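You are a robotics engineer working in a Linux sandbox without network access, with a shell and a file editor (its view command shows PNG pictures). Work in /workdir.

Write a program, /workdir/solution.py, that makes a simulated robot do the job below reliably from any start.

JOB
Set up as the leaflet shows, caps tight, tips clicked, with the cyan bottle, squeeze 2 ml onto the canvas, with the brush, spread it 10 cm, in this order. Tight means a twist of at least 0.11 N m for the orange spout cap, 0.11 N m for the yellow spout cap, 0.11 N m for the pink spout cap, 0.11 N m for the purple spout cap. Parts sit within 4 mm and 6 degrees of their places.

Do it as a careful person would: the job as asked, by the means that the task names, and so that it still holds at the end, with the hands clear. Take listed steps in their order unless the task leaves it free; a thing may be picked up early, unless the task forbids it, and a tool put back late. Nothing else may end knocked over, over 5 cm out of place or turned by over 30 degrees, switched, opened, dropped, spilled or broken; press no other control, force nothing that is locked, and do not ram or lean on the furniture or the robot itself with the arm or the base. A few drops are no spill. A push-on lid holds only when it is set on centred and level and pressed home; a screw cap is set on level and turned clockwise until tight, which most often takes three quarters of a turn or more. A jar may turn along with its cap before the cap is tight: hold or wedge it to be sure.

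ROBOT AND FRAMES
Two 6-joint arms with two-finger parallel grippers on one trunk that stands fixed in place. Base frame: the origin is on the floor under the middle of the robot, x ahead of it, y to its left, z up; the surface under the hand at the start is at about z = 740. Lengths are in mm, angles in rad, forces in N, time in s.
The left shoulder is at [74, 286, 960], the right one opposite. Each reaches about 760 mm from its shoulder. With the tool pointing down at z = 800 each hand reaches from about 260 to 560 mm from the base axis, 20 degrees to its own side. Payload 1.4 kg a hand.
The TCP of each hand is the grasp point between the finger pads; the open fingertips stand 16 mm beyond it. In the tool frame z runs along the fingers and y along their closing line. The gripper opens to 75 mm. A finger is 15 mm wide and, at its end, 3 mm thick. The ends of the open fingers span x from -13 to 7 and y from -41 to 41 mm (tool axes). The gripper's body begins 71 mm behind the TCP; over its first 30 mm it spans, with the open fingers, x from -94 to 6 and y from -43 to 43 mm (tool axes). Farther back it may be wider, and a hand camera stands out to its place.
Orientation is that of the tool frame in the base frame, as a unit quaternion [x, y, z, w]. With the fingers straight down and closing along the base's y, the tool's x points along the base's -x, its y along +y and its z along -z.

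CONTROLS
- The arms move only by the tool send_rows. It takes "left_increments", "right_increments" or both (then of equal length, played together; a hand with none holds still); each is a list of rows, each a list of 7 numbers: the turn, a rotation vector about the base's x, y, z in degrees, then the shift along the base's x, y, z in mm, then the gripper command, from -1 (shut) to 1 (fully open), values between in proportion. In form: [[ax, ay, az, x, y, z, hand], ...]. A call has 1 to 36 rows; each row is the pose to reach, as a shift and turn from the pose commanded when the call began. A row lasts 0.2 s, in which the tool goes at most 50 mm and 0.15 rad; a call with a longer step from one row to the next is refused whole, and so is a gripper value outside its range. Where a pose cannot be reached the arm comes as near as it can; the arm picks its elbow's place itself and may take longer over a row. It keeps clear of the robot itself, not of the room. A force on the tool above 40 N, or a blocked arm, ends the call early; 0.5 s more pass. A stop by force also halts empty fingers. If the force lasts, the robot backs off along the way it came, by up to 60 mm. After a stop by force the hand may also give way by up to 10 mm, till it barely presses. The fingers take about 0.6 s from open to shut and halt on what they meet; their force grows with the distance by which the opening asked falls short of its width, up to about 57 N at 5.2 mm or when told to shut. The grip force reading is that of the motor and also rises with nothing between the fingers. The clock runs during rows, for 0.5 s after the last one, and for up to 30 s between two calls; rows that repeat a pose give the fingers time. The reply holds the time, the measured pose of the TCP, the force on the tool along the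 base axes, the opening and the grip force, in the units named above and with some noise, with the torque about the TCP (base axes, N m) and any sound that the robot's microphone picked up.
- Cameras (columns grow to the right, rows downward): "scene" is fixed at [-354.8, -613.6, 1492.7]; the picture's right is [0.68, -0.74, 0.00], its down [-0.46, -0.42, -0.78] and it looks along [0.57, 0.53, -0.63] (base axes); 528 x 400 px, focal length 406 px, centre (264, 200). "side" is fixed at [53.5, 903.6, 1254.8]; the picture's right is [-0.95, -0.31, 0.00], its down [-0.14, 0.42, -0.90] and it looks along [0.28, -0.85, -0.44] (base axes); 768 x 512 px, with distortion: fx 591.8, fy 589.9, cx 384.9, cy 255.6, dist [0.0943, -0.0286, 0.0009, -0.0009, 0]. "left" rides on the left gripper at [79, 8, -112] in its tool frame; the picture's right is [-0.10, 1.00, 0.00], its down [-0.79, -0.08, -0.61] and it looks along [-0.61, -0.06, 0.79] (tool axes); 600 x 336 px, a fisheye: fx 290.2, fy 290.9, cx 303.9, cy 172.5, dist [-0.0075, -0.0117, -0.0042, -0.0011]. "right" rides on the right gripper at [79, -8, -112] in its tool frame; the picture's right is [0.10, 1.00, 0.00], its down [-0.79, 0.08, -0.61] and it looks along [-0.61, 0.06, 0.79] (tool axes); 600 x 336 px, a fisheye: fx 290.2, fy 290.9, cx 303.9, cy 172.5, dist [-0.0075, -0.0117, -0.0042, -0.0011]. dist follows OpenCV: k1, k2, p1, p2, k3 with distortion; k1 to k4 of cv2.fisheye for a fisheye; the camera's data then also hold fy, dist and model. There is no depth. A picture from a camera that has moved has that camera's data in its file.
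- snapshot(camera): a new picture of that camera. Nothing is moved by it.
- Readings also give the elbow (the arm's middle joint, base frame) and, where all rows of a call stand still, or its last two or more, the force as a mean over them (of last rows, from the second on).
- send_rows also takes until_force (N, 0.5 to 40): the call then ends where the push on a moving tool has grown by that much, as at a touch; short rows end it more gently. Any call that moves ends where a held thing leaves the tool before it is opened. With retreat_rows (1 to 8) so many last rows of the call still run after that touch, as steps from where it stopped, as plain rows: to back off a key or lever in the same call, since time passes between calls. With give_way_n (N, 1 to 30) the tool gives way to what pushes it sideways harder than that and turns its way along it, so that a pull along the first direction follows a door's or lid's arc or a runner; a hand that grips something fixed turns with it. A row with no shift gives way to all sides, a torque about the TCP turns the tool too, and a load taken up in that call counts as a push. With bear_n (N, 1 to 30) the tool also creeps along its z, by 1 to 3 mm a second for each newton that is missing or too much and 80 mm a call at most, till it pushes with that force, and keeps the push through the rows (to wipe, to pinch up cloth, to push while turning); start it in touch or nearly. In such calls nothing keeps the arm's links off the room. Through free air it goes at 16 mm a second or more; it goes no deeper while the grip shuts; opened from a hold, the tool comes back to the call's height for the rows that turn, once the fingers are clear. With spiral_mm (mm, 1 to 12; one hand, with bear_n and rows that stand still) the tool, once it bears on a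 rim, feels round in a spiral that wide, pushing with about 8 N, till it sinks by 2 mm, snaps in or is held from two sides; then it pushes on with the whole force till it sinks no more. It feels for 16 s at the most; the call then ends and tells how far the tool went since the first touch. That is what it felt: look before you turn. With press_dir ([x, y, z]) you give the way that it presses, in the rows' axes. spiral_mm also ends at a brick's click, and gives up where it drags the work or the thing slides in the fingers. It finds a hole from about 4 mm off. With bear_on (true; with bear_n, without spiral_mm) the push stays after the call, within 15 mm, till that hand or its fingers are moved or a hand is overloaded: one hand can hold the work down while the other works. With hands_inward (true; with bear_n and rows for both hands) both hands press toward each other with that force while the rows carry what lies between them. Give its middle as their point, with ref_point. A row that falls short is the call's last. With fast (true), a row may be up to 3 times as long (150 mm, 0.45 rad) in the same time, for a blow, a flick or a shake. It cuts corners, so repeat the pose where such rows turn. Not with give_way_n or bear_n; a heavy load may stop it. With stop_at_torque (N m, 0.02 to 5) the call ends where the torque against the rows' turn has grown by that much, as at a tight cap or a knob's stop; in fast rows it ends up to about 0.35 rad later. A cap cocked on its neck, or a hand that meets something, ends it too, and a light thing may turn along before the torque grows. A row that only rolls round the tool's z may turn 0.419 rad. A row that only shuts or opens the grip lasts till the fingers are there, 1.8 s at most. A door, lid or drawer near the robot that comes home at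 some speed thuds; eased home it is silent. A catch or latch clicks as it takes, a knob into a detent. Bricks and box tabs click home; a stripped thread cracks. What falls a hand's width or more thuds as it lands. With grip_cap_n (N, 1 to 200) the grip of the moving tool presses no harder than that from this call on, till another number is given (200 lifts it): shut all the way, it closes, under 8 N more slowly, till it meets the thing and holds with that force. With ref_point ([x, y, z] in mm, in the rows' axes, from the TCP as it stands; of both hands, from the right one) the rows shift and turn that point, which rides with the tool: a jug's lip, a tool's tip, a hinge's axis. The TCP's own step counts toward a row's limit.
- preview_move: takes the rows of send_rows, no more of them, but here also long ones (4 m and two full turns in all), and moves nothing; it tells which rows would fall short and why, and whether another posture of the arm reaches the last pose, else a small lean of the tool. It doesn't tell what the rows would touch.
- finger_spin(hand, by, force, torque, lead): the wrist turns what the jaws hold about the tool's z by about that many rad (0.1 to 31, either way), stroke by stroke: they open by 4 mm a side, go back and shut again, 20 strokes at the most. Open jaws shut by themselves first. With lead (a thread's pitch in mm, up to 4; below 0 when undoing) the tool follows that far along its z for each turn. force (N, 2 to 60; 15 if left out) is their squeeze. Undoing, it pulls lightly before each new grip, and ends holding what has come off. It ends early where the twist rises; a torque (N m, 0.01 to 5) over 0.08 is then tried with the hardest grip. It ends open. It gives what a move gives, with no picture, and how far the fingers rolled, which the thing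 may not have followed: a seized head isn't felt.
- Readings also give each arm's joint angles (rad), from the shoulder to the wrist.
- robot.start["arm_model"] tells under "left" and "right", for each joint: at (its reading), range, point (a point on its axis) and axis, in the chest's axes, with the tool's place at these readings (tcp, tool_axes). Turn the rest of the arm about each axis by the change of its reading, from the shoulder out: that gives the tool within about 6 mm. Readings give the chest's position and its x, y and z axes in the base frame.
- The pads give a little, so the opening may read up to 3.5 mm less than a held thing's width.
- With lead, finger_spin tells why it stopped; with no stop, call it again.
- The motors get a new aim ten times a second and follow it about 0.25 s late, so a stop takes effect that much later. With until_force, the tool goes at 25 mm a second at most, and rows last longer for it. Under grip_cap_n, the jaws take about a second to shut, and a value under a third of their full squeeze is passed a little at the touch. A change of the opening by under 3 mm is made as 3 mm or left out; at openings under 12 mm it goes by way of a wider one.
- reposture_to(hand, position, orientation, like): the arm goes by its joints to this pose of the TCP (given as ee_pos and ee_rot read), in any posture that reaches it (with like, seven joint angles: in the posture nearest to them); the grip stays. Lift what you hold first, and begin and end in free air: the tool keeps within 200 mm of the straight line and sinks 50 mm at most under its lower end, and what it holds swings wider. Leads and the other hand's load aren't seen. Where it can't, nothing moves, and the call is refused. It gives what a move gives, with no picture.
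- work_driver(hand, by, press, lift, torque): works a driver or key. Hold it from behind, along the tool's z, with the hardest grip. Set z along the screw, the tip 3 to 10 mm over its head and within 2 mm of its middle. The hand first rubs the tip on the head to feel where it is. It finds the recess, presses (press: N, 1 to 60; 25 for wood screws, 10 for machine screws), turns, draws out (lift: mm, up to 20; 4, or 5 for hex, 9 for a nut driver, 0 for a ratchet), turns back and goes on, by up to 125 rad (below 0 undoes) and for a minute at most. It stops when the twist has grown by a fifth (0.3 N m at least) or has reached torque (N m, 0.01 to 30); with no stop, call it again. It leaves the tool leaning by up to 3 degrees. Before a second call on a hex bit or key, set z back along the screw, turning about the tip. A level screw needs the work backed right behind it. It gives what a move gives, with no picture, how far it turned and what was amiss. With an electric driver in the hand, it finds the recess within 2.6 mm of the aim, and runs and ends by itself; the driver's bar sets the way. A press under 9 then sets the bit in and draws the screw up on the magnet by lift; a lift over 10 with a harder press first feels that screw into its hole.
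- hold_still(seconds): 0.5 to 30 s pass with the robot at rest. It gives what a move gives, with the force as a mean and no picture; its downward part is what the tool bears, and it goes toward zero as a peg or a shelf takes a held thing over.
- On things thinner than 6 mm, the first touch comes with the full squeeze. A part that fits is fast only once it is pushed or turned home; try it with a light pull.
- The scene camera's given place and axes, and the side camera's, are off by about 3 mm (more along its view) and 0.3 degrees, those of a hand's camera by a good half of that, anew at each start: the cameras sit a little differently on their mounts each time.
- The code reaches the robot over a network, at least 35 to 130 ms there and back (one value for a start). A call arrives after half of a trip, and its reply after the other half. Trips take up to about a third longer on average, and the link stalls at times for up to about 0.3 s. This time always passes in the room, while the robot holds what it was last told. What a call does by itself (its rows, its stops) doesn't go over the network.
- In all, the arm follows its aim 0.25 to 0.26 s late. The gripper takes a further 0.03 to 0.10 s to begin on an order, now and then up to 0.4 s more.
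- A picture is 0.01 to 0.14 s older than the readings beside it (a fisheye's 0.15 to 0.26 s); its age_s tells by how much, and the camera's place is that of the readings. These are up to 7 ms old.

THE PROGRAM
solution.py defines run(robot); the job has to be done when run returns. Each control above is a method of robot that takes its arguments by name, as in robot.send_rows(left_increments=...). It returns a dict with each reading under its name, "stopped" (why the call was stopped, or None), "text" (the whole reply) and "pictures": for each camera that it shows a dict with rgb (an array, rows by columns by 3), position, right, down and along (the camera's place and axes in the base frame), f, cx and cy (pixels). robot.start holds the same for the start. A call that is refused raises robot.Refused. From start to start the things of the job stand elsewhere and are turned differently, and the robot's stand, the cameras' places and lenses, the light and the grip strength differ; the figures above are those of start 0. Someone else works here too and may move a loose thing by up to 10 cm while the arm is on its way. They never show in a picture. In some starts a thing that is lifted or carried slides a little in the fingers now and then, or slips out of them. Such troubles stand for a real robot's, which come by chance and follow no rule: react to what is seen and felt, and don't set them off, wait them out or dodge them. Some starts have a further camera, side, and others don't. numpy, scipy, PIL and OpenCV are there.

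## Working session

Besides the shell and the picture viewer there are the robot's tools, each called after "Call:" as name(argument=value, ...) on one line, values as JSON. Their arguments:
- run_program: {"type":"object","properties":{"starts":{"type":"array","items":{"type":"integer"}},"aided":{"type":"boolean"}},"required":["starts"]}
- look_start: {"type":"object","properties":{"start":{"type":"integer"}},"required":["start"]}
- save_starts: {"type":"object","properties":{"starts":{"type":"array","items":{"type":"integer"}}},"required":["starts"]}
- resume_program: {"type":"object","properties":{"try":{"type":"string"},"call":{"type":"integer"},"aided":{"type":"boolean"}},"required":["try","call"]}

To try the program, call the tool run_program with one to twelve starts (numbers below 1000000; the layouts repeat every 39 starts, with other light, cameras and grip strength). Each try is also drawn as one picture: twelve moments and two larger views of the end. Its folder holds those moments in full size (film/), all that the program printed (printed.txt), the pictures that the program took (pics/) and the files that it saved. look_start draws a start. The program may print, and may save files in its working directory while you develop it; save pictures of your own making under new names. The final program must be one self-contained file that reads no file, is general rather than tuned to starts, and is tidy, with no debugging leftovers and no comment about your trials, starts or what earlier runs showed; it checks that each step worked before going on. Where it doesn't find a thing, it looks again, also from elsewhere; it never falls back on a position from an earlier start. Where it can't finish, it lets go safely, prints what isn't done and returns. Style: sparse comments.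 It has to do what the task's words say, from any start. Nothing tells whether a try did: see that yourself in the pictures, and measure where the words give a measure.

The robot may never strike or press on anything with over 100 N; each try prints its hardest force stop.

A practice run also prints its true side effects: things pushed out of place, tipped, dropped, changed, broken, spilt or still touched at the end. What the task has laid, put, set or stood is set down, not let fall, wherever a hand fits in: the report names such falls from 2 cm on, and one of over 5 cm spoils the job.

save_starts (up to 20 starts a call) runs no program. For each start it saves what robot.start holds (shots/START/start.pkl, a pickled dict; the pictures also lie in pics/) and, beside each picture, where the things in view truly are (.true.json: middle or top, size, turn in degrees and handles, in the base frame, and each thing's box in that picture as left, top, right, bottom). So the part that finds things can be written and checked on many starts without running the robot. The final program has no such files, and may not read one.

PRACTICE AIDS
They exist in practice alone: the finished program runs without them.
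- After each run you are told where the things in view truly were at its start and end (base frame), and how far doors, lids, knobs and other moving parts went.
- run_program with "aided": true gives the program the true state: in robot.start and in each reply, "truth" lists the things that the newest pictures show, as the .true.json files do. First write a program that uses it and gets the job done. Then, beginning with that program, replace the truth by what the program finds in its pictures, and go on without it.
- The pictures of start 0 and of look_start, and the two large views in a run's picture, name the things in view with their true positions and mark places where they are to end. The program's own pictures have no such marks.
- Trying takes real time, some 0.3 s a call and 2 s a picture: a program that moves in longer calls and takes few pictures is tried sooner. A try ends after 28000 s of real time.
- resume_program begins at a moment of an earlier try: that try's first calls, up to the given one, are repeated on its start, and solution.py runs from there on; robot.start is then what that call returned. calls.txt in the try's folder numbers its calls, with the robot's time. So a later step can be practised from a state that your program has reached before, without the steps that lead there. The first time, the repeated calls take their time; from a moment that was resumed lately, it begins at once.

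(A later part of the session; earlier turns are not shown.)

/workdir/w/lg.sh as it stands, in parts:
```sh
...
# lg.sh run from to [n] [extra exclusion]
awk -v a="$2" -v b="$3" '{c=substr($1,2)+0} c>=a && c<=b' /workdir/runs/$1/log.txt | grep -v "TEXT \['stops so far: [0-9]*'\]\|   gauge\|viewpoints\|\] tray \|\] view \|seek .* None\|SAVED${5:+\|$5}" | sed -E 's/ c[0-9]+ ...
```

Call:
run_program(starts=[183,172,181,156,158,160,162,164,166,168,170,174])

```text
start 183: the program ran to its end; ended at 1629 s after 665 calls; force stops 0; side effects: none; picture: runs/044_start183/film.png
truly, at the start (base frame, mm): stool riser middle [242.0, 339.0, 770.0], turned -110.0 degrees; stool riser middle [332.0, 322.0, 770.0], turned 160.0 degrees; stool riser middle [317.0, 472.0, 770.0], turned -5.0 degrees; stool riser middle [231.0, 251.0, 770.0], turned 59.0 degrees; canvas middle [460.0, 435.0, 799.0], turned -90.0 degrees; short orange bottle middle [522.0, -158.0, 795.0], turned 114.0 degrees; short yellow bottle middle [299.0, -178.0, 795.0], turned -172.0 degrees; short pink bottle middle [412.0, -134.0, 795.0], turned 34.0 degrees; short purple bottle middle [292.0, -282.0, 795.0], turned -169.0 degrees; small drip cup middle [412.0, -371.0, 770.0], turned -30.0 degrees; orange spout cap middle [237.0, -103.0, 760.0], turned 12.0 degrees; orange spout tip middle [348.0, -144.0, 749.0], turned 78.0 degrees; yellow spout cap middle [611.0, -261.0, 760.0], turned -22.0 degrees; yellow spout tip middle [343.0, -397.0, 749.0], turned 64.0 degrees; pink spout cap middle [235.0, -204.0, 760.0], turned -108.0 degrees; pink spout tip middle [209.0, -345.0, 749.0], turned -157.0 degrees
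truly, at the end (base frame, mm): stool riser middle [336.0, -6.0, 784.0], turned -90.0 degrees; stool riser middle [419.0, -4.0, 784.0], turned -180.0 degrees; stool riser middle [421.0, 205.0, 784.0], turned -1.0 degrees; stool riser middle [336.0, 205.0, 784.0], turned 90.0 degrees; canvas middle [377.0, 100.0, 823.0], turned -90.0 degrees; short orange bottle middle [508.0, 235.0, 809.0], turned -37.0 degrees; short yellow bottle middle [507.0, 169.0, 809.0], turned 72.0 degrees; short pink bottle middle [509.0, 100.0, 809.0], turned -115.0 degrees; short purple bottle middle [508.0, 33.0, 809.0], turned 25.0 degrees; small drip cup middle [508.0, -35.0, 784.0], turned 41.0 degrees; orange spout cap middle [508.0, 235.0, 871.0], turned -75.0 degrees; orange spout tip middle [508.0, 235.0, 891.0], turned 119.0 degrees; yellow spout cap middle [507.0, 169.0, 871.0], turned -157.0 degrees; yellow spout tip middle [507.0, 169.0, 891.0], turned 173.0 degrees; pink spout cap middle [509.0, 100.0, 871.0], turned -172.0 degrees; pink spout tip middle [509.0, 100.0, 891.0], turned -96.0 degrees
volume 2.88 reach 120

start 172: the program ran to its end; ended at 1984 s after 790 calls; force stops 0; side effects: none; picture: runs/044_start172/film.png
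truly, at the start (base frame, mm): stool riser middle [290.0, 304.0, 770.0], turned -69.0 degrees; stool riser middle [282.0, 228.0, 770.0], turned 123.0 degrees; stool riser middle [307.0, 425.0, 770.0], turned -116.0 degrees; stool riser middle [326.0, 560.0, 770.0], turned -13.0 degrees; canvas middle [510.0, 435.0, 799.0], turned -90.0 degrees; short orange bottle middle [410.0, -331.0, 795.0], turned 28.0 degrees; short yellow bottle middle [618.0, -369.0, 795.0], turned 142.0 degrees; short pink bottle middle [282.0, -329.0, 795.0], turned -41.0 degrees; short purple bottle middle [368.0, -251.0, 795.0], turned 177.0 degrees; small drip cup middle [435.0, -205.0, 770.0], turned 7.0 degrees; orange spout cap middle [280.0, -97.0, 760.0], turned -176.0 degrees; orange spout tip middle [485.0, -141.0, 749.0], turned 165.0 degrees; yellow spout cap middle [300.0, -242.0, 760.0], turned -137.0 degrees; yellow spout tip middle [455.0, -138.0, 749.0], turned -86.0 degrees; pink spout cap middle [397.0, -138.0, 760.0], turned -47.0 degrees; pink spout tip middle [289.0, -139.0, 749.0], turned -135.0 degrees
truly, at the end (base frame, mm): stool riser middle [386.0, 205.0, 784.0], turned -90.0 degrees; stool riser middle [387.0, -4.0, 784.0], turned -180.0 degrees; stool riser middle [470.0, 205.0, 784.0], turned 180.0 degrees; stool riser middle [471.0, -5.0, 784.0], turned -90.0 degrees; canvas middle [428.0, 100.0, 823.0], turned -87.0 degrees; short orange bottle middle [405.0, -332.0, 795.0], turned -159.0 degrees; short yellow bottle middle [558.0, 169.0, 809.0], turned 7.0 degrees; short pink bottle middle [557.0, 100.0, 809.0], turned -176.0 degrees; short purple bottle middle [557.0, 32.0, 809.0], turned 13.0 degrees; small drip cup middle [559.0, -35.0, 784.0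], turned 48.0 degrees; orange spout cap middle [405.0, -332.0, 857.0], turned -51.0 degrees; orange spout tip middle [405.0, -332.0, 877.0], turned 155.0 degrees; yellow spout cap middle [558.0, 169.0, 871.0], turned 108.0 degrees; yellow spout tip middle [558.0, 169.0, 891.0], turned -75.0 degrees; pink spout cap middle [557.0, 100.0, 871.0], turned 166.0 degrees; pink spout tip middle [557.0, 100.0, 891.0], turned -85.0 degrees
GAVE UP orange bottle the orange bottle has been moved
GAVE UP finding the paint no paint is seen on the canvas
GAVE UP spreading the paint the paint is not spread far enough
volume 6.88 reach 0

start 181: the program ran to its end; ended at 1684 s after 646 calls; force stops 0; side effects: none; picture: runs/044_start181/film.png
truly, at the start (base frame, mm): stool riser middle [485.0, 303.0, 770.0], turned -10.0 degrees; stool riser middle [456.0, 448.0, 770.0], turned 85.0 degrees; stool riser middle [476.0, 369.0, 770.0], turned -92.0 degrees; stool riser middle [402.0, 334.0, 770.0], turned -169.0 degrees; canvas middle [610.0, 335.0, 799.0], turned -90.0 degrees; short orange bottle middle [664.0, -519.0, 795.0], turned -150.0 degrees; short yellow bottle middle [513.0, -251.0, 795.0], turned -171.0 degrees; short pink bottle middle [458.0, -373.0, 795.0], turned 114.0 degrees; short purple bottle middle [405.0, -221.0, 795.0], turned 19.0 degrees; small drip cup middle [537.0, -369.0, 770.0], turned 126.0 degrees; orange spout cap middle [463.0, -447.0, 760.0], turned 20.0 degrees; orange spout tip middle [369.0, -131.0, 749.0], turned 69.0 degrees; yellow spout cap middle [675.0, -231.0, 760.0], turned 42.0 degrees; yellow spout tip middle [405.0, -149.0, 749.0], turned -13.0 degrees; pink spout cap middle [786.0, -439.0,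 760.0], turned -127.0 degrees; pink spout tip middle [655.0, -434.0, 749.0], turned 175.0 degrees
truly, at the end (base frame, mm): stool riser middle [487.0, -104.0, 784.0], turned 0.0 degrees; stool riser middle [571.0, -106.0, 784.0], turned 90.0 degrees; stool riser middle [487.0, 105.0, 784.0], turned -90.0 degrees; stool riser middle [571.0, 104.0, 784.0], turned 180.0 degrees; canvas middle [528.0, -2.0, 823.0], turned -90.0 degrees; short orange bottle middle [658.0, 136.0, 809.0], turned 108.0 degrees; short yellow bottle middle [658.0, 68.0, 809.0], turned 21.0 degrees; short pink bottle middle [658.0, 0.0, 809.0], turned -30.0 degrees; short purple bottle middle [659.0, -69.0, 809.0], turned -167.0 degrees; small drip cup middle [659.0, -136.0, 784.0], turned 157.0 degrees; orange spout cap middle [658.0, 136.0, 871.0], turned -74.0 degrees; orange spout tip middle [658.0, 136.0, 891.0], turned 98.0 degrees; yellow spout cap middle [658.0, 68.0, 871.0], turned -44.0 degrees; yellow spout tip middle [658.0, 68.0, 891.0], turned 28.0 degrees; pink spout cap middle [658.0, 0.0, 871.0], turned 101.0 degrees; pink spout tip middle [658.0, 0.0, 891.0], turned -145.0 degrees
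volume 2.40 reach 111

start 156: the program ran to its end; ended at 1710 s after 681 calls; force stops 0; side effects: none; picture: runs/044_start156/film.png
truly, at the start (base frame, mm): stool riser middle [231.0, 431.0, 770.0], turned -58.0 degrees; stool riser middle [282.0, 268.0, 770.0], turned -108.0 degrees; stool riser middle [311.0, 349.0, 770.0], turned 72.0 degrees; stool riser middle [321.0, 455.0, 770.0], turned 154.0 degrees; canvas middle [460.0, 335.0, 799.0], turned -90.0 degrees; short orange bottle middle [313.0, -545.0, 795.0], turned -40.0 degrees; short yellow bottle middle [398.0, -519.0, 795.0], turned -51.0 degrees; short pink bottle middle [431.0, -245.0, 795.0], turned 34.0 degrees; short purple bottle middle [326.0, -455.0, 795.0], turned -96.0 degrees; small drip cup middle [424.0, -338.0, 770.0], turned 16.0 degrees; orange spout cap middle [219.0, -121.0, 760.0], turned 81.0 degrees; orange spout tip middle [492.0, -219.0, 749.0], turned 100.0 degrees; yellow spout cap middle [542.0, -370.0, 760.0], turned 168.0 degrees; yellow spout tip middle [536.0, -257.0, 749.0], turned 67.0 degrees; pink spout cap middle [241.0, -281.0, 760.0], turned 160.0 degrees; pink spout tip middle [220.0, -212.0, 749.0], turned -64.0 degrees
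truly, at the end (base frame, mm): stool riser middle [337.0, 105.0, 784.0], turned -90.0 degrees; stool riser middle [421.0, -104.0, 784.0], turned -180.0 degrees; stool riser middle [421.0, 104.0, 784.0], turned 90.0 degrees; stool riser middle [337.0, -105.0, 784.0], turned 0.0 degrees; canvas middle [378.0, 0.0, 823.0], turned -89.0 degrees; short orange bottle middle [507.0, 136.0, 809.0], turned -134.0 degrees; short yellow bottle middle [507.0, 69.0, 809.0], turned 22.0 degrees; short pink bottle middle [507.0, 0.0, 809.0], turned -114.0 degrees; short purple bottle middle [509.0, -68.0, 809.0], turned 141.0 degrees; small drip cup middle [405.0, -411.0, 763.0], turned -14.0 degrees; orange spout cap middle [507.0, 136.0, 871.0], turned 174.0 degrees; orange spout tip middle [507.0, 136.0, 891.0], turned 141.0 degrees; yellow spout cap middle [507.0, 69.0, 871.0], turned -149.0 degrees; yellow spout tip middle [507.0, 69.0, 891.0], turned 118.0 degrees; pink spout cap middle [507.0, 0.0, 871.0], turned 40.0 degrees; pink spout tip middle [507.0, 0.0, 891.0], turned 16.0 degrees
GAVE UP drip cup the drip cup cannot be reached
volume 2.71 reach 112

start 158: the program ran to its end; ended at 1920 s after 763 calls; force stops 0; side effects: none; picture: runs/044_start158/film.png
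truly, at the start (base frame, mm): stool riser middle [383.0, 445.0, 770.0], turned 1.0 degrees; stool riser middle [398.0, 336.0, 770.0], turned 157.0 degrees; stool riser middle [374.0, 550.0, 770.0], turned 41.0 degrees; stool riser middle [491.0, 447.0, 770.0], turned 158.0 degrees; canvas middle [610.0, 435.0, 799.0], turned -90.0 degrees; short orange bottle middle [589.0, -232.0, 795.0], turned -17.0 degrees; short yellow bottle middle [686.0, -338.0, 795.0], turned 10.0 degrees; short pink bottle middle [392.0, -367.0, 795.0], turned 79.0 degrees; short purple bottle middle [343.0, -288.0, 795.0], turned 52.0 degrees; small drip cup middle [756.0, -166.0, 770.0], turned -3.0 degrees; orange spout cap middle [558.0, -390.0, 760.0], turned -116.0 degrees; orange spout tip middle [417.0, -88.0, 749.0], turned -79.0 degrees; yellow spout cap middle [479.0, -453.0, 760.0], turned 70.0 degrees; yellow spout tip middle [498.0, -272.0, 749.0], turned 165.0 degrees; pink spout cap middle [609.0, -152.0, 760.0], turned 121.0 degrees; pink spout tip middle [358.0, -103.0, 749.0], turned 170.0 degrees
truly, at the end (base frame, mm): stool riser middle [571.0, 205.0, 784.0], turned 0.0 degrees; stool riser middle [487.0, -6.0, 784.0], turned 180.0 degrees; stool riser middle [571.0, -5.0, 784.0], turned 0.0 degrees; stool riser middle [487.0, 205.0, 784.0], turned 180.0 degrees; canvas middle [530.0, 100.0, 823.0], turned -90.0 degrees; short orange bottle middle [659.0, 237.0, 809.0], turned -128.0 degrees; short yellow bottle middle [657.0, 168.0, 809.0], turned -86.0 degrees; short pink bottle middle [657.0, 100.0, 809.0], turned -23.0 degrees; short purple bottle middle [657.0, 32.0, 809.0], turned -61.0 degrees; small drip cup middle [658.0, -35.0, 784.0], turned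 47.0 degrees; orange spout cap middle [659.0, 237.0, 871.0], turned 147.0 degrees; orange spout tip middle [659.0, 237.0, 891.0], turned -69.0 degrees; yellow spout cap middle [657.0, 168.0, 871.0], turned -16.0 degrees; yellow spout tip middle [657.0, 168.0, 891.0], turned -125.0 degrees; pink spout cap middle [657.0, 100.0, 871.0], turned -83.0 degrees; pink spout tip middle [657.0, 100.0, 891.0], turned -150.0 degrees
volume 3.09 reach 111

start 160: the program ran to its end; ended at 1585 s after 632 calls; force stops 0; side effects: none; picture: runs/044_start160/film.png
truly, at the start (base frame, mm): stool riser middle [436.0, 575.0, 770.0], turned 90.0 degrees; stool riser middle [340.0, 249.0, 770.0], turned 114.0 degrees; stool riser middle [409.0, 419.0, 770.0], turned -146.0 degrees; stool riser middle [425.0, 291.0, 770.0], turned -73.0 degrees; canvas middle [560.0, 385.0, 799.0], turned -90.0 degrees; short orange bottle middle [333.0, -166.0, 795.0], turned -136.0 degrees; short yellow bottle middle [721.0, -260.0, 795.0], turned 40.0 degrees; short pink bottle middle [443.0, -165.0, 795.0], turned -175.0 degrees; short purple bottle middle [373.0, -395.0, 795.0], turned 8.0 degrees; small drip cup middle [472.0, -475.0, 770.0], turned 168.0 degrees; orange spout cap middle [639.0, -440.0, 760.0], turned 39.0 degrees; orange spout tip middle [572.0, -233.0, 749.0], turned 68.0 degrees; yellow spout cap middle [485.0, -241.0, 760.0], turned 104.0 degrees; yellow spout tip middle [305.0, -74.0, 749.0], turned 90.0 degrees; pink spout cap middle [538.0, -177.0, 760.0], turned -108.0 degrees; pink spout tip middle [379.0, -319.0, 749.0], turned 125.0 degrees
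truly, at the end (base frame, mm): stool riser middle [437.0, -54.0, 784.0], turned 90.0 degrees; stool riser middle [437.0, 154.0, 784.0], turned 90.0 degrees; stool riser middle [521.0, -55.0, 784.0], turned 180.0 degrees; stool riser middle [521.0, 154.0, 784.0], turned -90.0 degrees; canvas middle [478.0, 50.0, 823.0], turned -90.0 degrees; short orange bottle middle [609.0, 186.0, 809.0], turned 96.0 degrees; short yellow bottle middle [608.0, 118.0, 809.0], turned -95.0 degrees; short pink bottle middle [609.0, 51.0, 809.0], turned 37.0 degrees; short purple bottle middle [607.0, -18.0, 809.0], turned -123.0 degrees; small drip cup middle [608.0, -87.0, 784.0], turned -133.0 degrees; orange spout cap middle [609.0, 186.0, 871.0], turned -36.0 degrees; orange spout tip middle [609.0, 186.0, 891.0], turned 129.0 degrees; yellow spout cap middle [608.0, 118.0, 871.0], turned -3.0 degrees; yellow spout tip middle [608.0, 118.0, 891.0], turned 130.0 degrees; pink spout cap middle [609.0, 51.0, 871.0], turned 96.0 degrees; pink spout tip middle [609.0, 51.0, 891.0], turned -166.0 degrees
volume 3.14 reach 112

start 162: the program ran to its end; ended at 1550 s after 655 calls; force stops 0; side effects: none; picture: runs/044_start162/film.png
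truly, at the start (base frame, mm): stool riser middle [383.0, 389.0, 770.0], turned 70.0 degrees; stool riser middle [359.0, 271.0, 770.0], turned -171.0 degrees; stool riser middle [308.0, 363.0, 770.0], turned -88.0 degrees; stool riser middle [276.0, 242.0, 770.0], turned 153.0 degrees; canvas middle [510.0, 335.0, 799.0], turned -90.0 degrees; short orange bottle middle [383.0, -299.0, 795.0], turned -6.0 degrees; short yellow bottle middle [454.0, -339.0, 795.0], turned 79.0 degrees; short pink bottle middle [448.0, -467.0, 795.0], turned 32.0 degrees; short purple bottle middle [632.0, -247.0, 795.0], turned -133.0 degrees; small drip cup middle [530.0, -308.0, 770.0], turned -3.0 degrees; orange spout cap middle [398.0, -238.0, 760.0], turned 104.0 degrees; orange spout tip middle [258.0, -476.0, 749.0], turned 10.0 degrees; yellow spout cap middle [638.0, -393.0, 760.0], turned -91.0 degrees; yellow spout tip middle [303.0, -479.0, 749.0], turned 98.0 degrees; pink spout cap middle [227.0, -349.0, 760.0], turned -116.0 degrees; pink spout tip middle [478.0, -235.0, 749.0], turned 96.0 degrees
truly, at the end (base frame, mm): stool riser middle [387.0, -105.0, 784.0], turned -1.0 degrees; stool riser middle [471.0, 105.0, 784.0], turned 180.0 degrees; stool riser middle [386.0, 105.0, 784.0], turned -91.0 degrees; stool riser middle [471.0, -104.0, 784.0], turned 90.0 degrees; canvas middle [427.0, 0.0, 823.0], turned -89.0 degrees; short orange bottle middle [558.0, 137.0, 809.0], turned -143.0 degrees; short yellow bottle middle [559.0, 68.0, 809.0], turned -78.0 degrees; short pink bottle middle [559.0, 1.0, 809.0], turned -102.0 degrees; short purple bottle middle [557.0, -68.0, 809.0], turned 53.0 degrees; small drip cup middle [558.0, -135.0, 784.0], turned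 46.0 degrees; orange spout cap middle [558.0, 137.0, 871.0], turned -45.0 degrees; orange spout tip middle [558.0, 137.0, 891.0], turned 143.0 degrees; yellow spout cap middle [559.0, 68.0, 871.0], turned 131.0 degrees; yellow spout tip middle [559.0, 68.0, 891.0], turned -152.0 degrees; pink spout cap middle [559.0, 1.0, 871.0], turned 167.0 degrees; pink spout tip middle [559.0, 1.0, 891.0], turned 126.0 degrees
volume 2.28 reach 111

start 164: the program ran to its end; ended at 1762 s after 724 calls; force stops 0; side effects: none; picture: runs/044_start164/film.png
truly, at the start (base frame, mm): stool riser middle [406.0, 334.0, 770.0], turned -21.0 degrees; stool riser middle [377.0, 244.0, 770.0], turned 171.0 degrees; stool riser middle [474.0, 588.0, 770.0], turned 97.0 degrees; stool riser middle [441.0, 434.0, 770.0], turned -141.0 degrees; canvas middle [610.0, 435.0, 799.0], turned -90.0 degrees; short orange bottle middle [367.0, -331.0, 795.0], turned 34.0 degrees; short yellow bottle middle [534.0, -145.0, 795.0], turned -86.0 degrees; short pink bottle middle [562.0, -291.0, 795.0], turned -119.0 degrees; short purple bottle middle [412.0, -464.0, 795.0], turned -130.0 degrees; small drip cup middle [541.0, -410.0, 770.0], turned -152.0 degrees; orange spout cap middle [715.0, -158.0, 760.0], turned 98.0 degrees; orange spout tip middle [343.0, 152.0, 749.0], turned -109.0 degrees; yellow spout cap middle [421.0, -245.0, 760.0], turned 113.0 degrees; yellow spout tip middle [459.0, -358.0, 749.0], turned 143.0 degrees; pink spout cap middle [638.0, -320.0, 760.0], turned -159.0 degrees; pink spout tip middle [491.0, -275.0, 749.0], turned 82.0 degrees
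truly, at the end (base frame, mm): stool riser middle [487.0, -5.0, 784.0], turned 0.0 degrees; stool riser middle [571.0, 206.0, 784.0], turned 180.0 degrees; stool riser middle [487.0, 205.0, 784.0], turned 90.0 degrees; stool riser middle [570.0, -5.0, 784.0], turned 180.0 degrees; canvas middle [529.0, 100.0, 823.0], turned -90.0 degrees; short orange bottle middle [657.0, 237.0, 809.0], turned -105.0 degrees; short yellow bottle middle [658.0, 168.0, 809.0], turned 132.0 degrees; short pink bottle middle [659.0, 99.0, 809.0], turned 124.0 degrees; short purple bottle middle [658.0, 32.0, 809.0], turned 119.0 degrees; small drip cup middle [658.0, -35.0, 784.0], turned -131.0 degrees; orange spout cap middle [657.0, 237.0, 871.0], turned -30.0 degrees; orange spout tip middle [657.0, 237.0, 891.0], turned -99.0 degrees; yellow spout cap middle [658.0, 168.0, 871.0], turned -32.0 degrees; yellow spout tip middle [657.0, 168.0, 891.0], turned -147.0 degrees; pink spout cap middle [659.0, 99.0, 871.0], turned 54.0 degrees; pink spout tip middle [659.0, 99.0, 891.0], turned 123.0 degrees
volume 2.31 reach 117

start 166: the program ran to its end; ended at 1585 s after 644 calls; force stops 0; side effects: none; picture: runs/044_start166/film.png
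truly, at the start (base frame, mm): stool riser middle [384.0, 458.0, 770.0], turned 80.0 degrees; stool riser middle [475.0, 287.0, 770.0], turned 104.0 degrees; stool riser middle [462.0, 372.0, 770.0], turned 98.0 degrees; stool riser middle [383.0, 251.0, 770.0], turned 22.0 degrees; canvas middle [610.0, 335.0, 799.0], turned -90.0 degrees; short orange bottle middle [456.0, -276.0, 795.0], turned 3.0 degrees; short yellow bottle middle [454.0, -355.0, 795.0], turned 172.0 degrees; short pink bottle middle [606.0, -238.0, 795.0], turned 167.0 degrees; short purple bottle middle [465.0, -480.0, 795.0], turned -63.0 degrees; small drip cup middle [643.0, -458.0, 770.0], turned 90.0 degrees; orange spout cap middle [543.0, -232.0, 760.0], turned 95.0 degrees; orange spout tip middle [512.0, -335.0, 749.0], turned 22.0 degrees; yellow spout cap middle [362.0, -233.0, 760.0], turned -55.0 degrees; yellow spout tip middle [710.0, -260.0, 749.0], turned 79.0 degrees; pink spout cap middle [404.0, -144.0, 760.0], turned -169.0 degrees; pink spout tip middle [406.0, -64.0, 749.0], turned 149.0 degrees
truly, at the end (base frame, mm): stool riser middle [487.0, 105.0, 784.0], turned 90.0 degrees; stool riser middle [487.0, -104.0, 784.0], turned 91.0 degrees; stool riser middle [571.0, 106.0, 784.0], turned 90.0 degrees; stool riser middle [572.0, -106.0, 784.0], turned 0.0 degrees; canvas middle [530.0, -1.0, 823.0], turned -90.0 degrees; short orange bottle middle [659.0, 137.0, 809.0], turned -143.0 degrees; short yellow bottle middle [658.0, 68.0, 809.0], turned 26.0 degrees; short pink bottle middle [658.0, 0.0, 809.0], turned 0.0 degrees; short purple bottle middle [660.0, -67.0, 809.0], turned 161.0 degrees; small drip cup middle [658.0, -136.0, 784.0], turned 121.0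 degrees; orange spout cap middle [659.0, 137.0, 871.0], turned -42.0 degrees; orange spout tip middle [659.0, 137.0, 891.0], turned 92.0 degrees; yellow spout cap middle [658.0, 68.0, 871.0], turned 179.0 degrees; yellow spout tip middle [658.0, 68.0, 891.0], turned 149.0 degrees; pink spout cap middle [658.0, 0.0, 871.0], turned 37.0 degrees; pink spout tip middle [658.0, 0.0, 891.0], turned 171.0 degrees
volume 2.51 reach 111

start 168: the program ran to its end; ended at 1651 s after 657 calls; force stops 0; side effects: spilled 6 ml or g; something was spilt; picture: runs/044_start168/film.png
truly, at the start (base frame, mm): stool riser middle [508.0, 576.0, 770.0], turned 81.0 degrees; stool riser middle [423.0, 316.0, 770.0], turned -101.0 degrees; stool riser middle [354.0, 406.0, 770.0], turned -152.0 degrees; stool riser middle [331.0, 327.0, 770.0], turned -45.0 degrees; canvas middle [560.0, 385.0, 799.0], turned -90.0 degrees; short orange bottle middle [328.0, -452.0, 795.0], turned -174.0 degrees; short yellow bottle middle [635.0, -348.0, 795.0], turned 130.0 degrees; short pink bottle middle [322.0, -294.0, 795.0], turned -99.0 degrees; short purple bottle middle [470.0, -408.0, 795.0], turned 163.0 degrees; small drip cup middle [665.0, -489.0, 770.0], turned -66.0 degrees; orange spout cap middle [407.0, -440.0, 760.0], turned -8.0 degrees; orange spout tip middle [513.0, -160.0, 749.0], turned 52.0 degrees; yellow spout cap middle [332.0, -165.0, 760.0], turned -45.0 degrees; yellow spout tip middle [370.0, 43.0, 749.0], turned 56.0 degrees; pink spout cap middle [318.0, -98.0, 760.0], turned -67.0 degrees; pink spout tip middle [664.0, -254.0, 749.0], turned 1.0 degrees
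truly, at the end (base frame, mm): stool riser middle [437.0, 155.0, 784.0], turned 90.0 degrees; stool riser middle [521.0, -54.0, 784.0], turned -90.0 degrees; stool riser middle [519.0, 156.0, 784.0], turned -179.0 degrees; stool riser middle [437.0, -56.0, 784.0], turned -90.0 degrees; canvas middle [477.0, 50.0, 823.0], turned -89.0 degrees; short orange bottle middle [607.0, 187.0, 809.0], turned 129.0 degrees; short yellow bottle middle [608.0, 118.0, 809.0], turned -5.0 degrees; short pink bottle middle [609.0, 50.0, 809.0], turned 130.0 degrees; short purple bottle middle [609.0, -17.0, 809.0], turned 17.0 degrees; small drip cup middle [608.0, -85.0, 784.0], turned 5.0 degrees; orange spout cap middle [607.0, 187.0, 871.0], turned -57.0 degrees; orange spout tip middle [607.0, 187.0, 891.0], turned 52.0 degrees; yellow spout cap middle [608.0, 118.0, 871.0], turned -170.0 degrees; yellow spout tip middle [608.0, 118.0, 891.0], turned 37.0 degrees; pink spout cap middle [609.0, 50.0, 871.0], turned 154.0 degrees; pink spout tip middle [609.0, 50.0, 891.0], turned -10.0 degrees
volume 2.43 reach 130

start 170: the program ran to its end; ended at 1619 s after 634 calls; force stops 0; side effects: none; picture: runs/044_start170/film.png
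truly, at the start (base frame, mm): stool riser middle [408.0, 423.0, 770.0], turned -80.0 degrees; stool riser middle [360.0, 317.0, 770.0], turned 128.0 degrees; stool riser middle [331.0, 195.0, 770.0], turned 3.0 degrees; stool riser middle [445.0, 292.0, 770.0], turned 169.0 degrees; canvas middle [560.0, 385.0, 799.0], turned -90.0 degrees; short orange bottle middle [539.0, -467.0, 795.0], turned -3.0 degrees; short yellow bottle middle [340.0, -162.0, 795.0], turned 73.0 degrees; short pink bottle middle [328.0, -413.0, 795.0], turned -176.0 degrees; short purple bottle middle [496.0, -369.0, 795.0], turned 167.0 degrees; small drip cup middle [656.0, -214.0, 770.0], turned 12.0 degrees; orange spout cap middle [597.0, -350.0, 760.0], turned 91.0 degrees; orange spout tip middle [559.0, -227.0, 749.0], turned 22.0 degrees; yellow spout cap middle [359.0, -480.0, 760.0], turned -155.0 degrees; yellow spout tip middle [369.0, -68.0, 749.0], turned 157.0 degrees; pink spout cap middle [465.0, -240.0, 760.0], turned 88.0 degrees; pink spout tip middle [364.0, 119.0, 749.0], turned -164.0 degrees
truly, at the end (base frame, mm): stool riser middle [521.0, 155.0, 784.0], turned -90.0 degrees; stool riser middle [437.0, 155.0, 784.0], turned 90.0 degrees; stool riser middle [521.0, -54.0, 784.0], turned -90.0 degrees; stool riser middle [437.0, -54.0, 784.0], turned -180.0 degrees; canvas middle [478.0, 49.0, 823.0], turned -89.0 degrees; short orange bottle middle [609.0, 186.0, 809.0], turned -87.0 degrees; short yellow bottle middle [608.0, 119.0, 809.0], turned -53.0 degrees; short pink bottle middle [609.0, 51.0, 809.0], turned 93.0 degrees; short purple bottle middle [607.0, -18.0, 809.0], turned 1.0 degrees; small drip cup middle [607.0, -86.0, 784.0], turned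 40.0 degrees; orange spout cap middle [609.0, 186.0, 871.0], turned -3.0 degrees; orange spout tip middle [609.0, 186.0, 891.0], turned 90.0 degrees; yellow spout cap middle [608.0, 119.0, 871.0], turned 138.0 degrees; yellow spout tip middle [608.0, 119.0, 891.0], turned 146.0 degrees; pink spout cap middle [609.0, 51.0, 871.0], turned -62.0 degrees; pink spout tip middle [609.0, 51.0, 891.0], turned -167.0 degrees
volume 2.60 reach 112

start 174: the program ran to its end; ended at 1376 s after 562 calls; force stops 0; side effects: none; picture: runs/044_start174/film.png
truly, at the start (base frame, mm): stool riser middle [338.0, 253.0, 770.0], turned 61.0 degrees; stool riser middle [253.0, 421.0, 770.0], turned 133.0 degrees; stool riser middle [243.0, 292.0, 770.0], turned -57.0 degrees; stool riser middle [321.0, 330.0, 770.0], turned 10.0 degrees; canvas middle [460.0, 335.0, 799.0], turned -90.0 degrees; short orange bottle middle [511.0, -495.0, 795.0], turned 8.0 degrees; short yellow bottle middle [245.0, -194.0, 795.0], turned -111.0 degrees; short pink bottle middle [229.0, -478.0, 795.0], turned 146.0 degrees; short purple bottle middle [465.0, -231.0, 795.0], turned -153.0 degrees; small drip cup middle [317.0, -356.0, 770.0], turned -158.0 degrees; orange spout cap middle [572.0, -405.0, 760.0], turned 54.0 degrees; orange spout tip middle [534.0, -273.0, 749.0], turned 2.0 degrees; yellow spout cap middle [236.0, -281.0, 760.0], turned 164.0 degrees; yellow spout tip middle [575.0, -90.0, 749.0], turned 105.0 degrees; pink spout cap middle [395.0, -238.0, 760.0], turned 86.0 degrees; pink spout tip middle [475.0, -409.0, 749.0], turned 113.0 degrees
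truly, at the end (base frame, mm): stool riser middle [421.0, -104.0, 784.0], turned 90.0 degrees; stool riser middle [336.0, -105.0, 784.0], turned 90.0 degrees; stool riser middle [336.0, 105.0, 784.0], turned -90.0 degrees; stool riser middle [420.0, 105.0, 784.0], turned 0.0 degrees; canvas middle [379.0, -1.0, 823.0], turned -88.0 degrees; short orange bottle middle [509.0, 137.0, 809.0], turned -109.0 degrees; short yellow bottle middle [509.0, 68.0, 809.0], turned 123.0 degrees; short pink bottle middle [508.0, 1.0, 809.0], turned 44.0 degrees; short purple bottle middle [508.0, -67.0, 809.0], turned 44.0 degrees; small drip cup middle [508.0, -135.0, 784.0], turned -48.0 degrees; orange spout cap middle [509.0, 137.0, 871.0], turned -63.0 degrees; orange spout tip middle [509.0, 137.0, 891.0], turned 32.0 degrees; yellow spout cap middle [509.0, 68.0, 871.0], turned 58.0 degrees; yellow spout tip middle [509.0, 68.0, 891.0], turned 66.0 degrees; pink spout cap middle [508.0, 1.0, 871.0], turned -67.0 degrees; pink spout tip middle [508.0, 1.0, 891.0], turned 144.0 degrees
volume 3.09 reach 111
```

```bash
cd /workdir/runs; cl() { sed -E 's/np.float64//g; s/array//g; s/(\.[0-9]{2})[0-9]+/\1/g; s/ +/ /g' | cut -c1-150; }; for d in 044_*; do echo "$d: $(grep TROUBLE $d/log.txt | sed -E "s/.*Failed\('//; s/'\)//" | tr '\n' ';')"; done; echo; awk '/STEP orange bottle/{p=1} /STEP yellow bottle/{p=0} p' 044_start172/log.txt | grep -vE "sent|gauge|tray |settle|viewpoints|find " | cl | head -70
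```

```text
044_start156: the orange bottle slipped from the fingers;[485 t1223 c97] TROUBLE Failed("something is in the hand's way");the purple tip has been moved;the drip cup slipped from the fingers;the drip cup cannot be reached;the drip cup cannot be reached;the drip cup cannot be reached;the drip cup cannot be reached;
044_start158: the riser has been moved;the paint is not spread far enough;
044_start160: the purple bottle slipped from the fingers;
044_start162: the orange tip has been moved;
044_start164: the riser has been moved;
044_start166: 
044_start168: 
044_start170: 
044_start172: the orange bottle has been moved;the orange bottle has been moved;the orange bottle has been moved;the orange bottle has been moved;the orange bottle has been moved;the cyan bottle slipped from the fingers;the cyan bottle slipped from the fingers;the cyan bottle has been moved;no paint is seen on the canvas;no paint is seen on the canvas;no paint is seen on the canvas;no paint is seen on the canvas;no paint is seen on the canvas;the paint is not spread far enough;the paint is not spread far enough;the paint is not spread far enough;the paint is not spread far enough;the paint is not spread far enough;
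044_start174: 
044_start181: 
044_start183: the purple bottle slipped from the fingers;

[133 t306 c47] STEP orange bottle
[133 t306 c47] plan orange bottle 3.91 left direct 67.00
[137 t320 c48] refit orange bottle 0.00 10.00 [0. 0. 0. 0. 0. 0.] [1.5 1.5]
[137 t320 c48] refit orange bottle 0.00 10.00 [-0.05 -0.14 0. 0. -0. 0. ] [8. 8.]
[137 t320 c48] seek orange bottle None
[137 t320 c48] TROUBLE Failed('the orange bottle has been moved')
[144 t337 c49] seek orange bottle (0.8, ([ 401.6 , -324.2 , 739.96]))
[145 t337 c49] refit orange bottle 0.84 103.00 [-0.15 -0.08 0. -0. -0. 0. ] [0.64 0.49]
[145 t337 c49] plan orange bottle 3.90 left direct 67.00
[148 t346 c49] refit orange bottle 0.02 17.00 [ 0.71 0.51 0.02 0. -0. 0. ] [0.97 1.22]
[148 t346 c49] refit orange bottle 0.43 20.00 [ 4.28 2.26 -0.04 -0.01 -0.02 -0. ] [8. 8.]
[148 t346 c49] seek orange bottle None
[148 t346 c49] TROUBLE Failed('the orange bottle has been moved')
[155 t362 c50] seek orange bottle (0.79, ([ 401.13, -324.23, 739.94]))
[156 t362 c50] refit orange bottle 0.83 105.00 [ 0.22 -0.21 0.01 -0. -0. 0. ] [0.64 0.48]
[156 t362 c50] plan orange bottle 3.91 left direct 67.00
[159 t371 c50] refit orange bottle 0.00 14.00 [ 0.69 0.67 -0.03 -0. 0. 0. ] [1. 1.25]
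[159 t371 c50] refit orange bottle 0.12 22.00 [ 5.89 1.17 -0.09 0.01 -0.01 0. ] [8. 8.]
[159 t371 c51] seek orange bottle None
[159 t371 c51] TROUBLE Failed('the orange bottle has been moved')
[166 t387 c51] seek orange bottle (0.78, ([ 401.2 , -324.25, 739.95]))
[167 t387 c51] refit orange bottle 0.82 105.00 [ 0.02 -0.01 -0. -0. -0. -0. ] [0.63 0.48]
[167 t387 c51] plan orange bottle 3.88 left direct 67.00
[170 t396 c52] refit orange bottle 0.00 19.00 [ 1.24 0.38 0.06 -0. 0. 0. ] [0.99 1.23]
[170 t396 c52] refit orange bottle 0.41 20.00 [ 4.21 3.63 -0.09 -0.01 -0. -0. ] [8. 8.]
[170 t396 c52] seek orange bottle None
[170 t396 c52] TROUBLE Failed('the orange bottle has been moved')
[177 t412 c52] seek orange bottle (0.8, ([ 401.41, -324.21, 739.95]))
[178 t412 c53] refit orange bottle 0.83 105.00 [ 0.01 0.02 -0. -0. -0. -0. ] [0.62 0.47]
[178 t412 c53] plan orange bottle 3.89 left direct 67.00
[181 t421 c53] refit orange bottle 0.00 13.00 [ 0.43 0.34 -0.01 -0. 0. 0. ] [0.99 1.23]
[181 t421 c53] refit orange bottle 0.41 20.00 [ 1.89 5.44 -0.11 -0.02 -0.01 -0.01] [8. 8.]
[181 t421 c53] seek orange bottle None
[181 t421 c53] TROUBLE Failed('the orange bottle has been moved')
[185 t429 c53] GAVE UP orange bottle the orange bottle has been moved
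[185 t429 c53] SAVED orange_bottle call 185
```

```bash
cd /workdir/runs; cl() { sed -E 's/np.float64//g; s/array//g; s/(\.[0-9]{2})[0-9]+/\1/g; s/ +/ /g' | cut -c1-150; }; echo 172; awk '/STEP squeezing/{p=1} /STEP spreading/{p=0} p' 044_start172/log.txt | grep -vE "sent|gauge|tray |settle|viewpoints|find " | cl | head -50; echo 168; awk '/STEP squeezing/{p=1} /STEP spreading/{p=0} p' 044_start168/log.txt | grep -vE "sent|gauge|tray |settle|viewpoints|find " | cl | head -60
```

```text
172
[547 t1334 c95] STEP squeezing the paint
[547 t1334 c96] painting 1 4.46 1.69 left 8.00 60.00 22.00 14.00
[547 t1334 c96] painting -1 3.01 0.92 left 16.00 -72.00 22.00 6.00
[549 t1342 c97] refit cyan bottle 0.88 66.00 [ 1.25 0.69 0.11 -0. -0. 0. ] [0.82 1.08]
[551 t1349 c97] at grasp [1.45 0.51 0.87] [ 330.8 -506.83 740.17]
[554 t1353 c97] slid? cyan bottle 1.00 0.92 0.00 
[554 t1353 c97] measured cyan bottle ((0.95), (46.0)) [ 326.4 -504.37 767.69] lean 1.03 
[554 t1353 c97] aim 2.09 30.00 az -45.00 closing 0.08
[558 t1372 c99] TEXT ['heard: thud', 'stopped in row 18 (right hand): the held thing left the tool; the commanded pose is now the measured one']
[559 t1374 c99] TROUBLE Failed('the cyan bottle slipped from the fingers')
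[563 t1383 c100] refit canvas 0.76 80.00 [-2.23 -0.19 -0.01 0.01 -0. 0.08] [0.7 0.5]
[563 t1383 c100] PLACED canvas [-1.75 -0.04 0. 0. 0. 3.22] [413.53 106.92]
[563 t1383 c100] blob diameter 47.38 75.45
[563 t1383 c100] SAVED squeezing_the_paint call 563
[563 t1383 c100] STEP cyan bottle back
[565 t1386 c101] seek cyan bottle (0.5, ([314.14, 87.2 , 854.28]))
[570 t1398 c104] seek cyan bottle (0.53, ([428.06, -7.34, 852.05]))
[570 t1398 c104] plan cyan bottle 3.08 right direct 55.00
[573 t1410 c104] refit cyan bottle 0.77 79.00 [ 0.09 -1.29 0.11 0.06 -0.33 -0.35] [0.54 0.62]
[575 t1416 c104] at grasp [ 0.55 -0.17 -0.29] [428.15 -8.62 852.16]
[579 t1426 c104] TEXT ['heard: thud', 'stopped in row 9 (right hand): the held thing left the tool; the commanded pose is now the measured one']
[580 t1429 c104] TROUBLE Failed('the cyan bottle slipped from the fingers')
[583 t1435 c105] seek cyan bottle (0.43, ([489.49, -32.48, 781.75]))
[585 t1438 c107] seek cyan bottle (0.48, ([339.87, -40.68, 775.03]))
[589 t1446 c111] seek cyan bottle (0.62, ([406.13, 31.06, 837.2 ]))
[589 t1446 c111] plan cyan bottle 1.71 right direct 46.00
[591 t1453 c111] refit cyan bottle -0.08 51.00 [0. 0. 0. 0. 0. 0.] [1.89 2.22]
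[591 t1453 c111] refit cyan bottle 0.08 43.00 [-12.75 2.13 0.49 -0.09 0.62 -0. ] [8.05 8.13]
[591 t1453 c111] TROUBLE Failed('the cyan bottle has been moved')
[596 t1468 c113] seek cyan bottle (0.57, ([324.31, 88.13, 857.44]))
[600 t1476 c115] seek cyan bottle (0.75, ([336.16, 81.28, 853.07]))
[600 t1476 c115] plan cyan bottle 5.36 right direct 55.00
[602 t1482 c115] refit cyan bottle 0.91 99.00 [-0.1 0.18 0.07 0.45 -0.41 0.27] [0.37 0.47]
[604 t1490 c115] at grasp [0.87 1.1 4.02] [336.06 81.47 853.14]
[605 t1493 c115] at grasp [-0.03 0.53 1.29] [336.06 81.47 853.14]
[611 t1514 c116] slid? cyan bottle 0.00 0.94 0.00 
[611 t1514 c116] measured cyan bottle ((0.97), (45.0)) [ 328.93 -503.28 767.6 ] lean 0.25 
[613 t1519 c116] down [ 1.11 1.52 1.17 -0.22 -0.02 0.01]
[617 t1528 c117] refit cyan bottle 0.59 45.00 [ 0.87 0.95 0.03 0.01 0.01 -0. ] [1.17 0.98]
[617 t1528 c117] SAVED cyan_bottle_back call 617
[617 t1528 c117] STEP finding the paint
[619 t1532 c117] refit canvas 0.84 80.00 [-0.12 0.28 -0.17 0.02 -0.03 -0.04] [0.71 0.49]
[619 t1532 c117] PLACED canvas [-1.77 0.26 0. 0. 0. 3.22] [413.39 107.09]
[619 t1532 c117] BLOB from above 0.00 [-15. -55. 17.6]
[619 t1532 c117] TROUBLE Failed('no paint is seen on the canvas')
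[622 t1538 c118] refit canvas 0.85 80.00 [ 0.1 -0. -0.12 -0.02 -0.03 -0.1 ] [0.7 0.49]
[622 t1538 c118] PLACED canvas [-1.74 0.25 0. 0. 0. 3.11] [413.36 107.2 ]
[622 t1538 c118] BLOB from above 0.00 [-15. -55. 17.6]
[622 t1538 c118] TROUBLE Failed('no paint is seen on the canvas')
[625 t1543 c118] refit canvas 0.84 80.00 [-0.23 -0.14 -0.1 0.06 -0.04 -0.01] [0.71 0.48]
168
[566 t1446 c107] STEP squeezing the paint
[566 t1446 c107] painting 1 4.64 1.49 right 37.00 60.00 22.00 15.00
[566 t1446 c107] painting -1 2.81 1.88 left 16.00 -96.00 22.00 6.00
[568 t1454 c108] refit cyan bottle 0.74 67.00 [-0.4 0.41 0.12 0. -0. 0. ] [1.09 0.78]
[570 t1460 c108] at grasp [-0.45 -0.31 -0.4 ] [ 528.44 -252.26 740.45]
[573 t1464 c108] slid? cyan bottle 3.00 0.89 0.00 
[573 t1464 c108] measured cyan bottle ((0.91), (47.0)) [ 521.93 -252.75 763.52] lean 1.20 
[573 t1464 c108] aim 2.13 30.00 az 135.00 closing -0.08
[578 t1479 c109] slid? cyan bottle -2.00 0.77 0.00 
[578 t1479 c109] measured cyan bottle ((0.83), (60.0)) [ 567.78 -113.69 942.79] lean 119.02 
[578 t1479 c109] aside [0. 0. 0.] 1.48 49.04 [49.04]
[580 t1481 c109] pulse lasted 1.00 asked 1.00
[584 t1486 c109] DOSE 12.00 volume 0.00 [ True True True True]
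[586 t1489 c109] pulse lasted 1.00 asked 1.00
[590 t1493 c109] blob diameter 12.37 32.44
[590 t1493 c109] DOSE 13.00 volume 0.47 [ True True True True]
[592 t1496 c109] pulse lasted 1.00 asked 1.00
[596 t1501 c110] blob diameter 13.93 33.47
[596 t1501 c110] DOSE 13.00 volume 0.59 [ True True True True]
[598 t1504 c110] pulse lasted 1.00 asked 1.00
[602 t1509 c110] blob diameter 14.32 35.19
[602 t1509 c110] DOSE 13.00 volume 0.63 [ True True True True]
[604 t1512 c110] pulse lasted 1.00 asked 1.00
[608 t1516 c110] blob diameter 21.38 58.53
[608 t1516 c110] DOSE 14.00 volume 1.40 [ True True True True]
[610 t1520 c110] pulse lasted 1.40 asked 1.43
[614 t1524 c110] blob diameter 28.16 72.79
[614 t1524 c110] DOSE 14.00 volume 2.43 [ True True True True]
[617 t1537 c111] slid? cyan bottle 3.00 0.90 0.00 
[617 t1537 c111] measured cyan bottle ((0.89), (47.0)) [ 529.57 -254.21 766.7 ] lean 0.29 
[619 t1542 c111] down [-0.03 0.04 0.88 -0.1 -0.25 -0.2 ]
[621 t1545 c111] SAVED squeezing_the_paint call 621
[621 t1545 c111] STEP cyan bottle back
[623 t1551 c111] refit cyan bottle 0.52 45.00 [ 0.79 -0.11 0.03 -0. 0. 0. ] [1.2 1.02]
[623 t1551 c111] SAVED cyan_bottle_back call 623
[623 t1551 c111] STEP finding the paint
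[625 t1555 c111] refit canvas 0.81 79.00 [-2.06 0.19 -0.11 0. -0.02 -0.02] [0.77 0.44]
[625 t1555 c111] PLACED canvas [-0.88 0.88 0. 0. 0. 0.74] [472.76 51.06]
[625 t1555 c112] blob diameter 54.08 55.55
[625 t1555 c112] BLOB from above 9.30 [-20.79 -47.37 1. ] [-15. -55. 17.6]
[625 t1555 c112] SAVED finding_the_paint call 625
```

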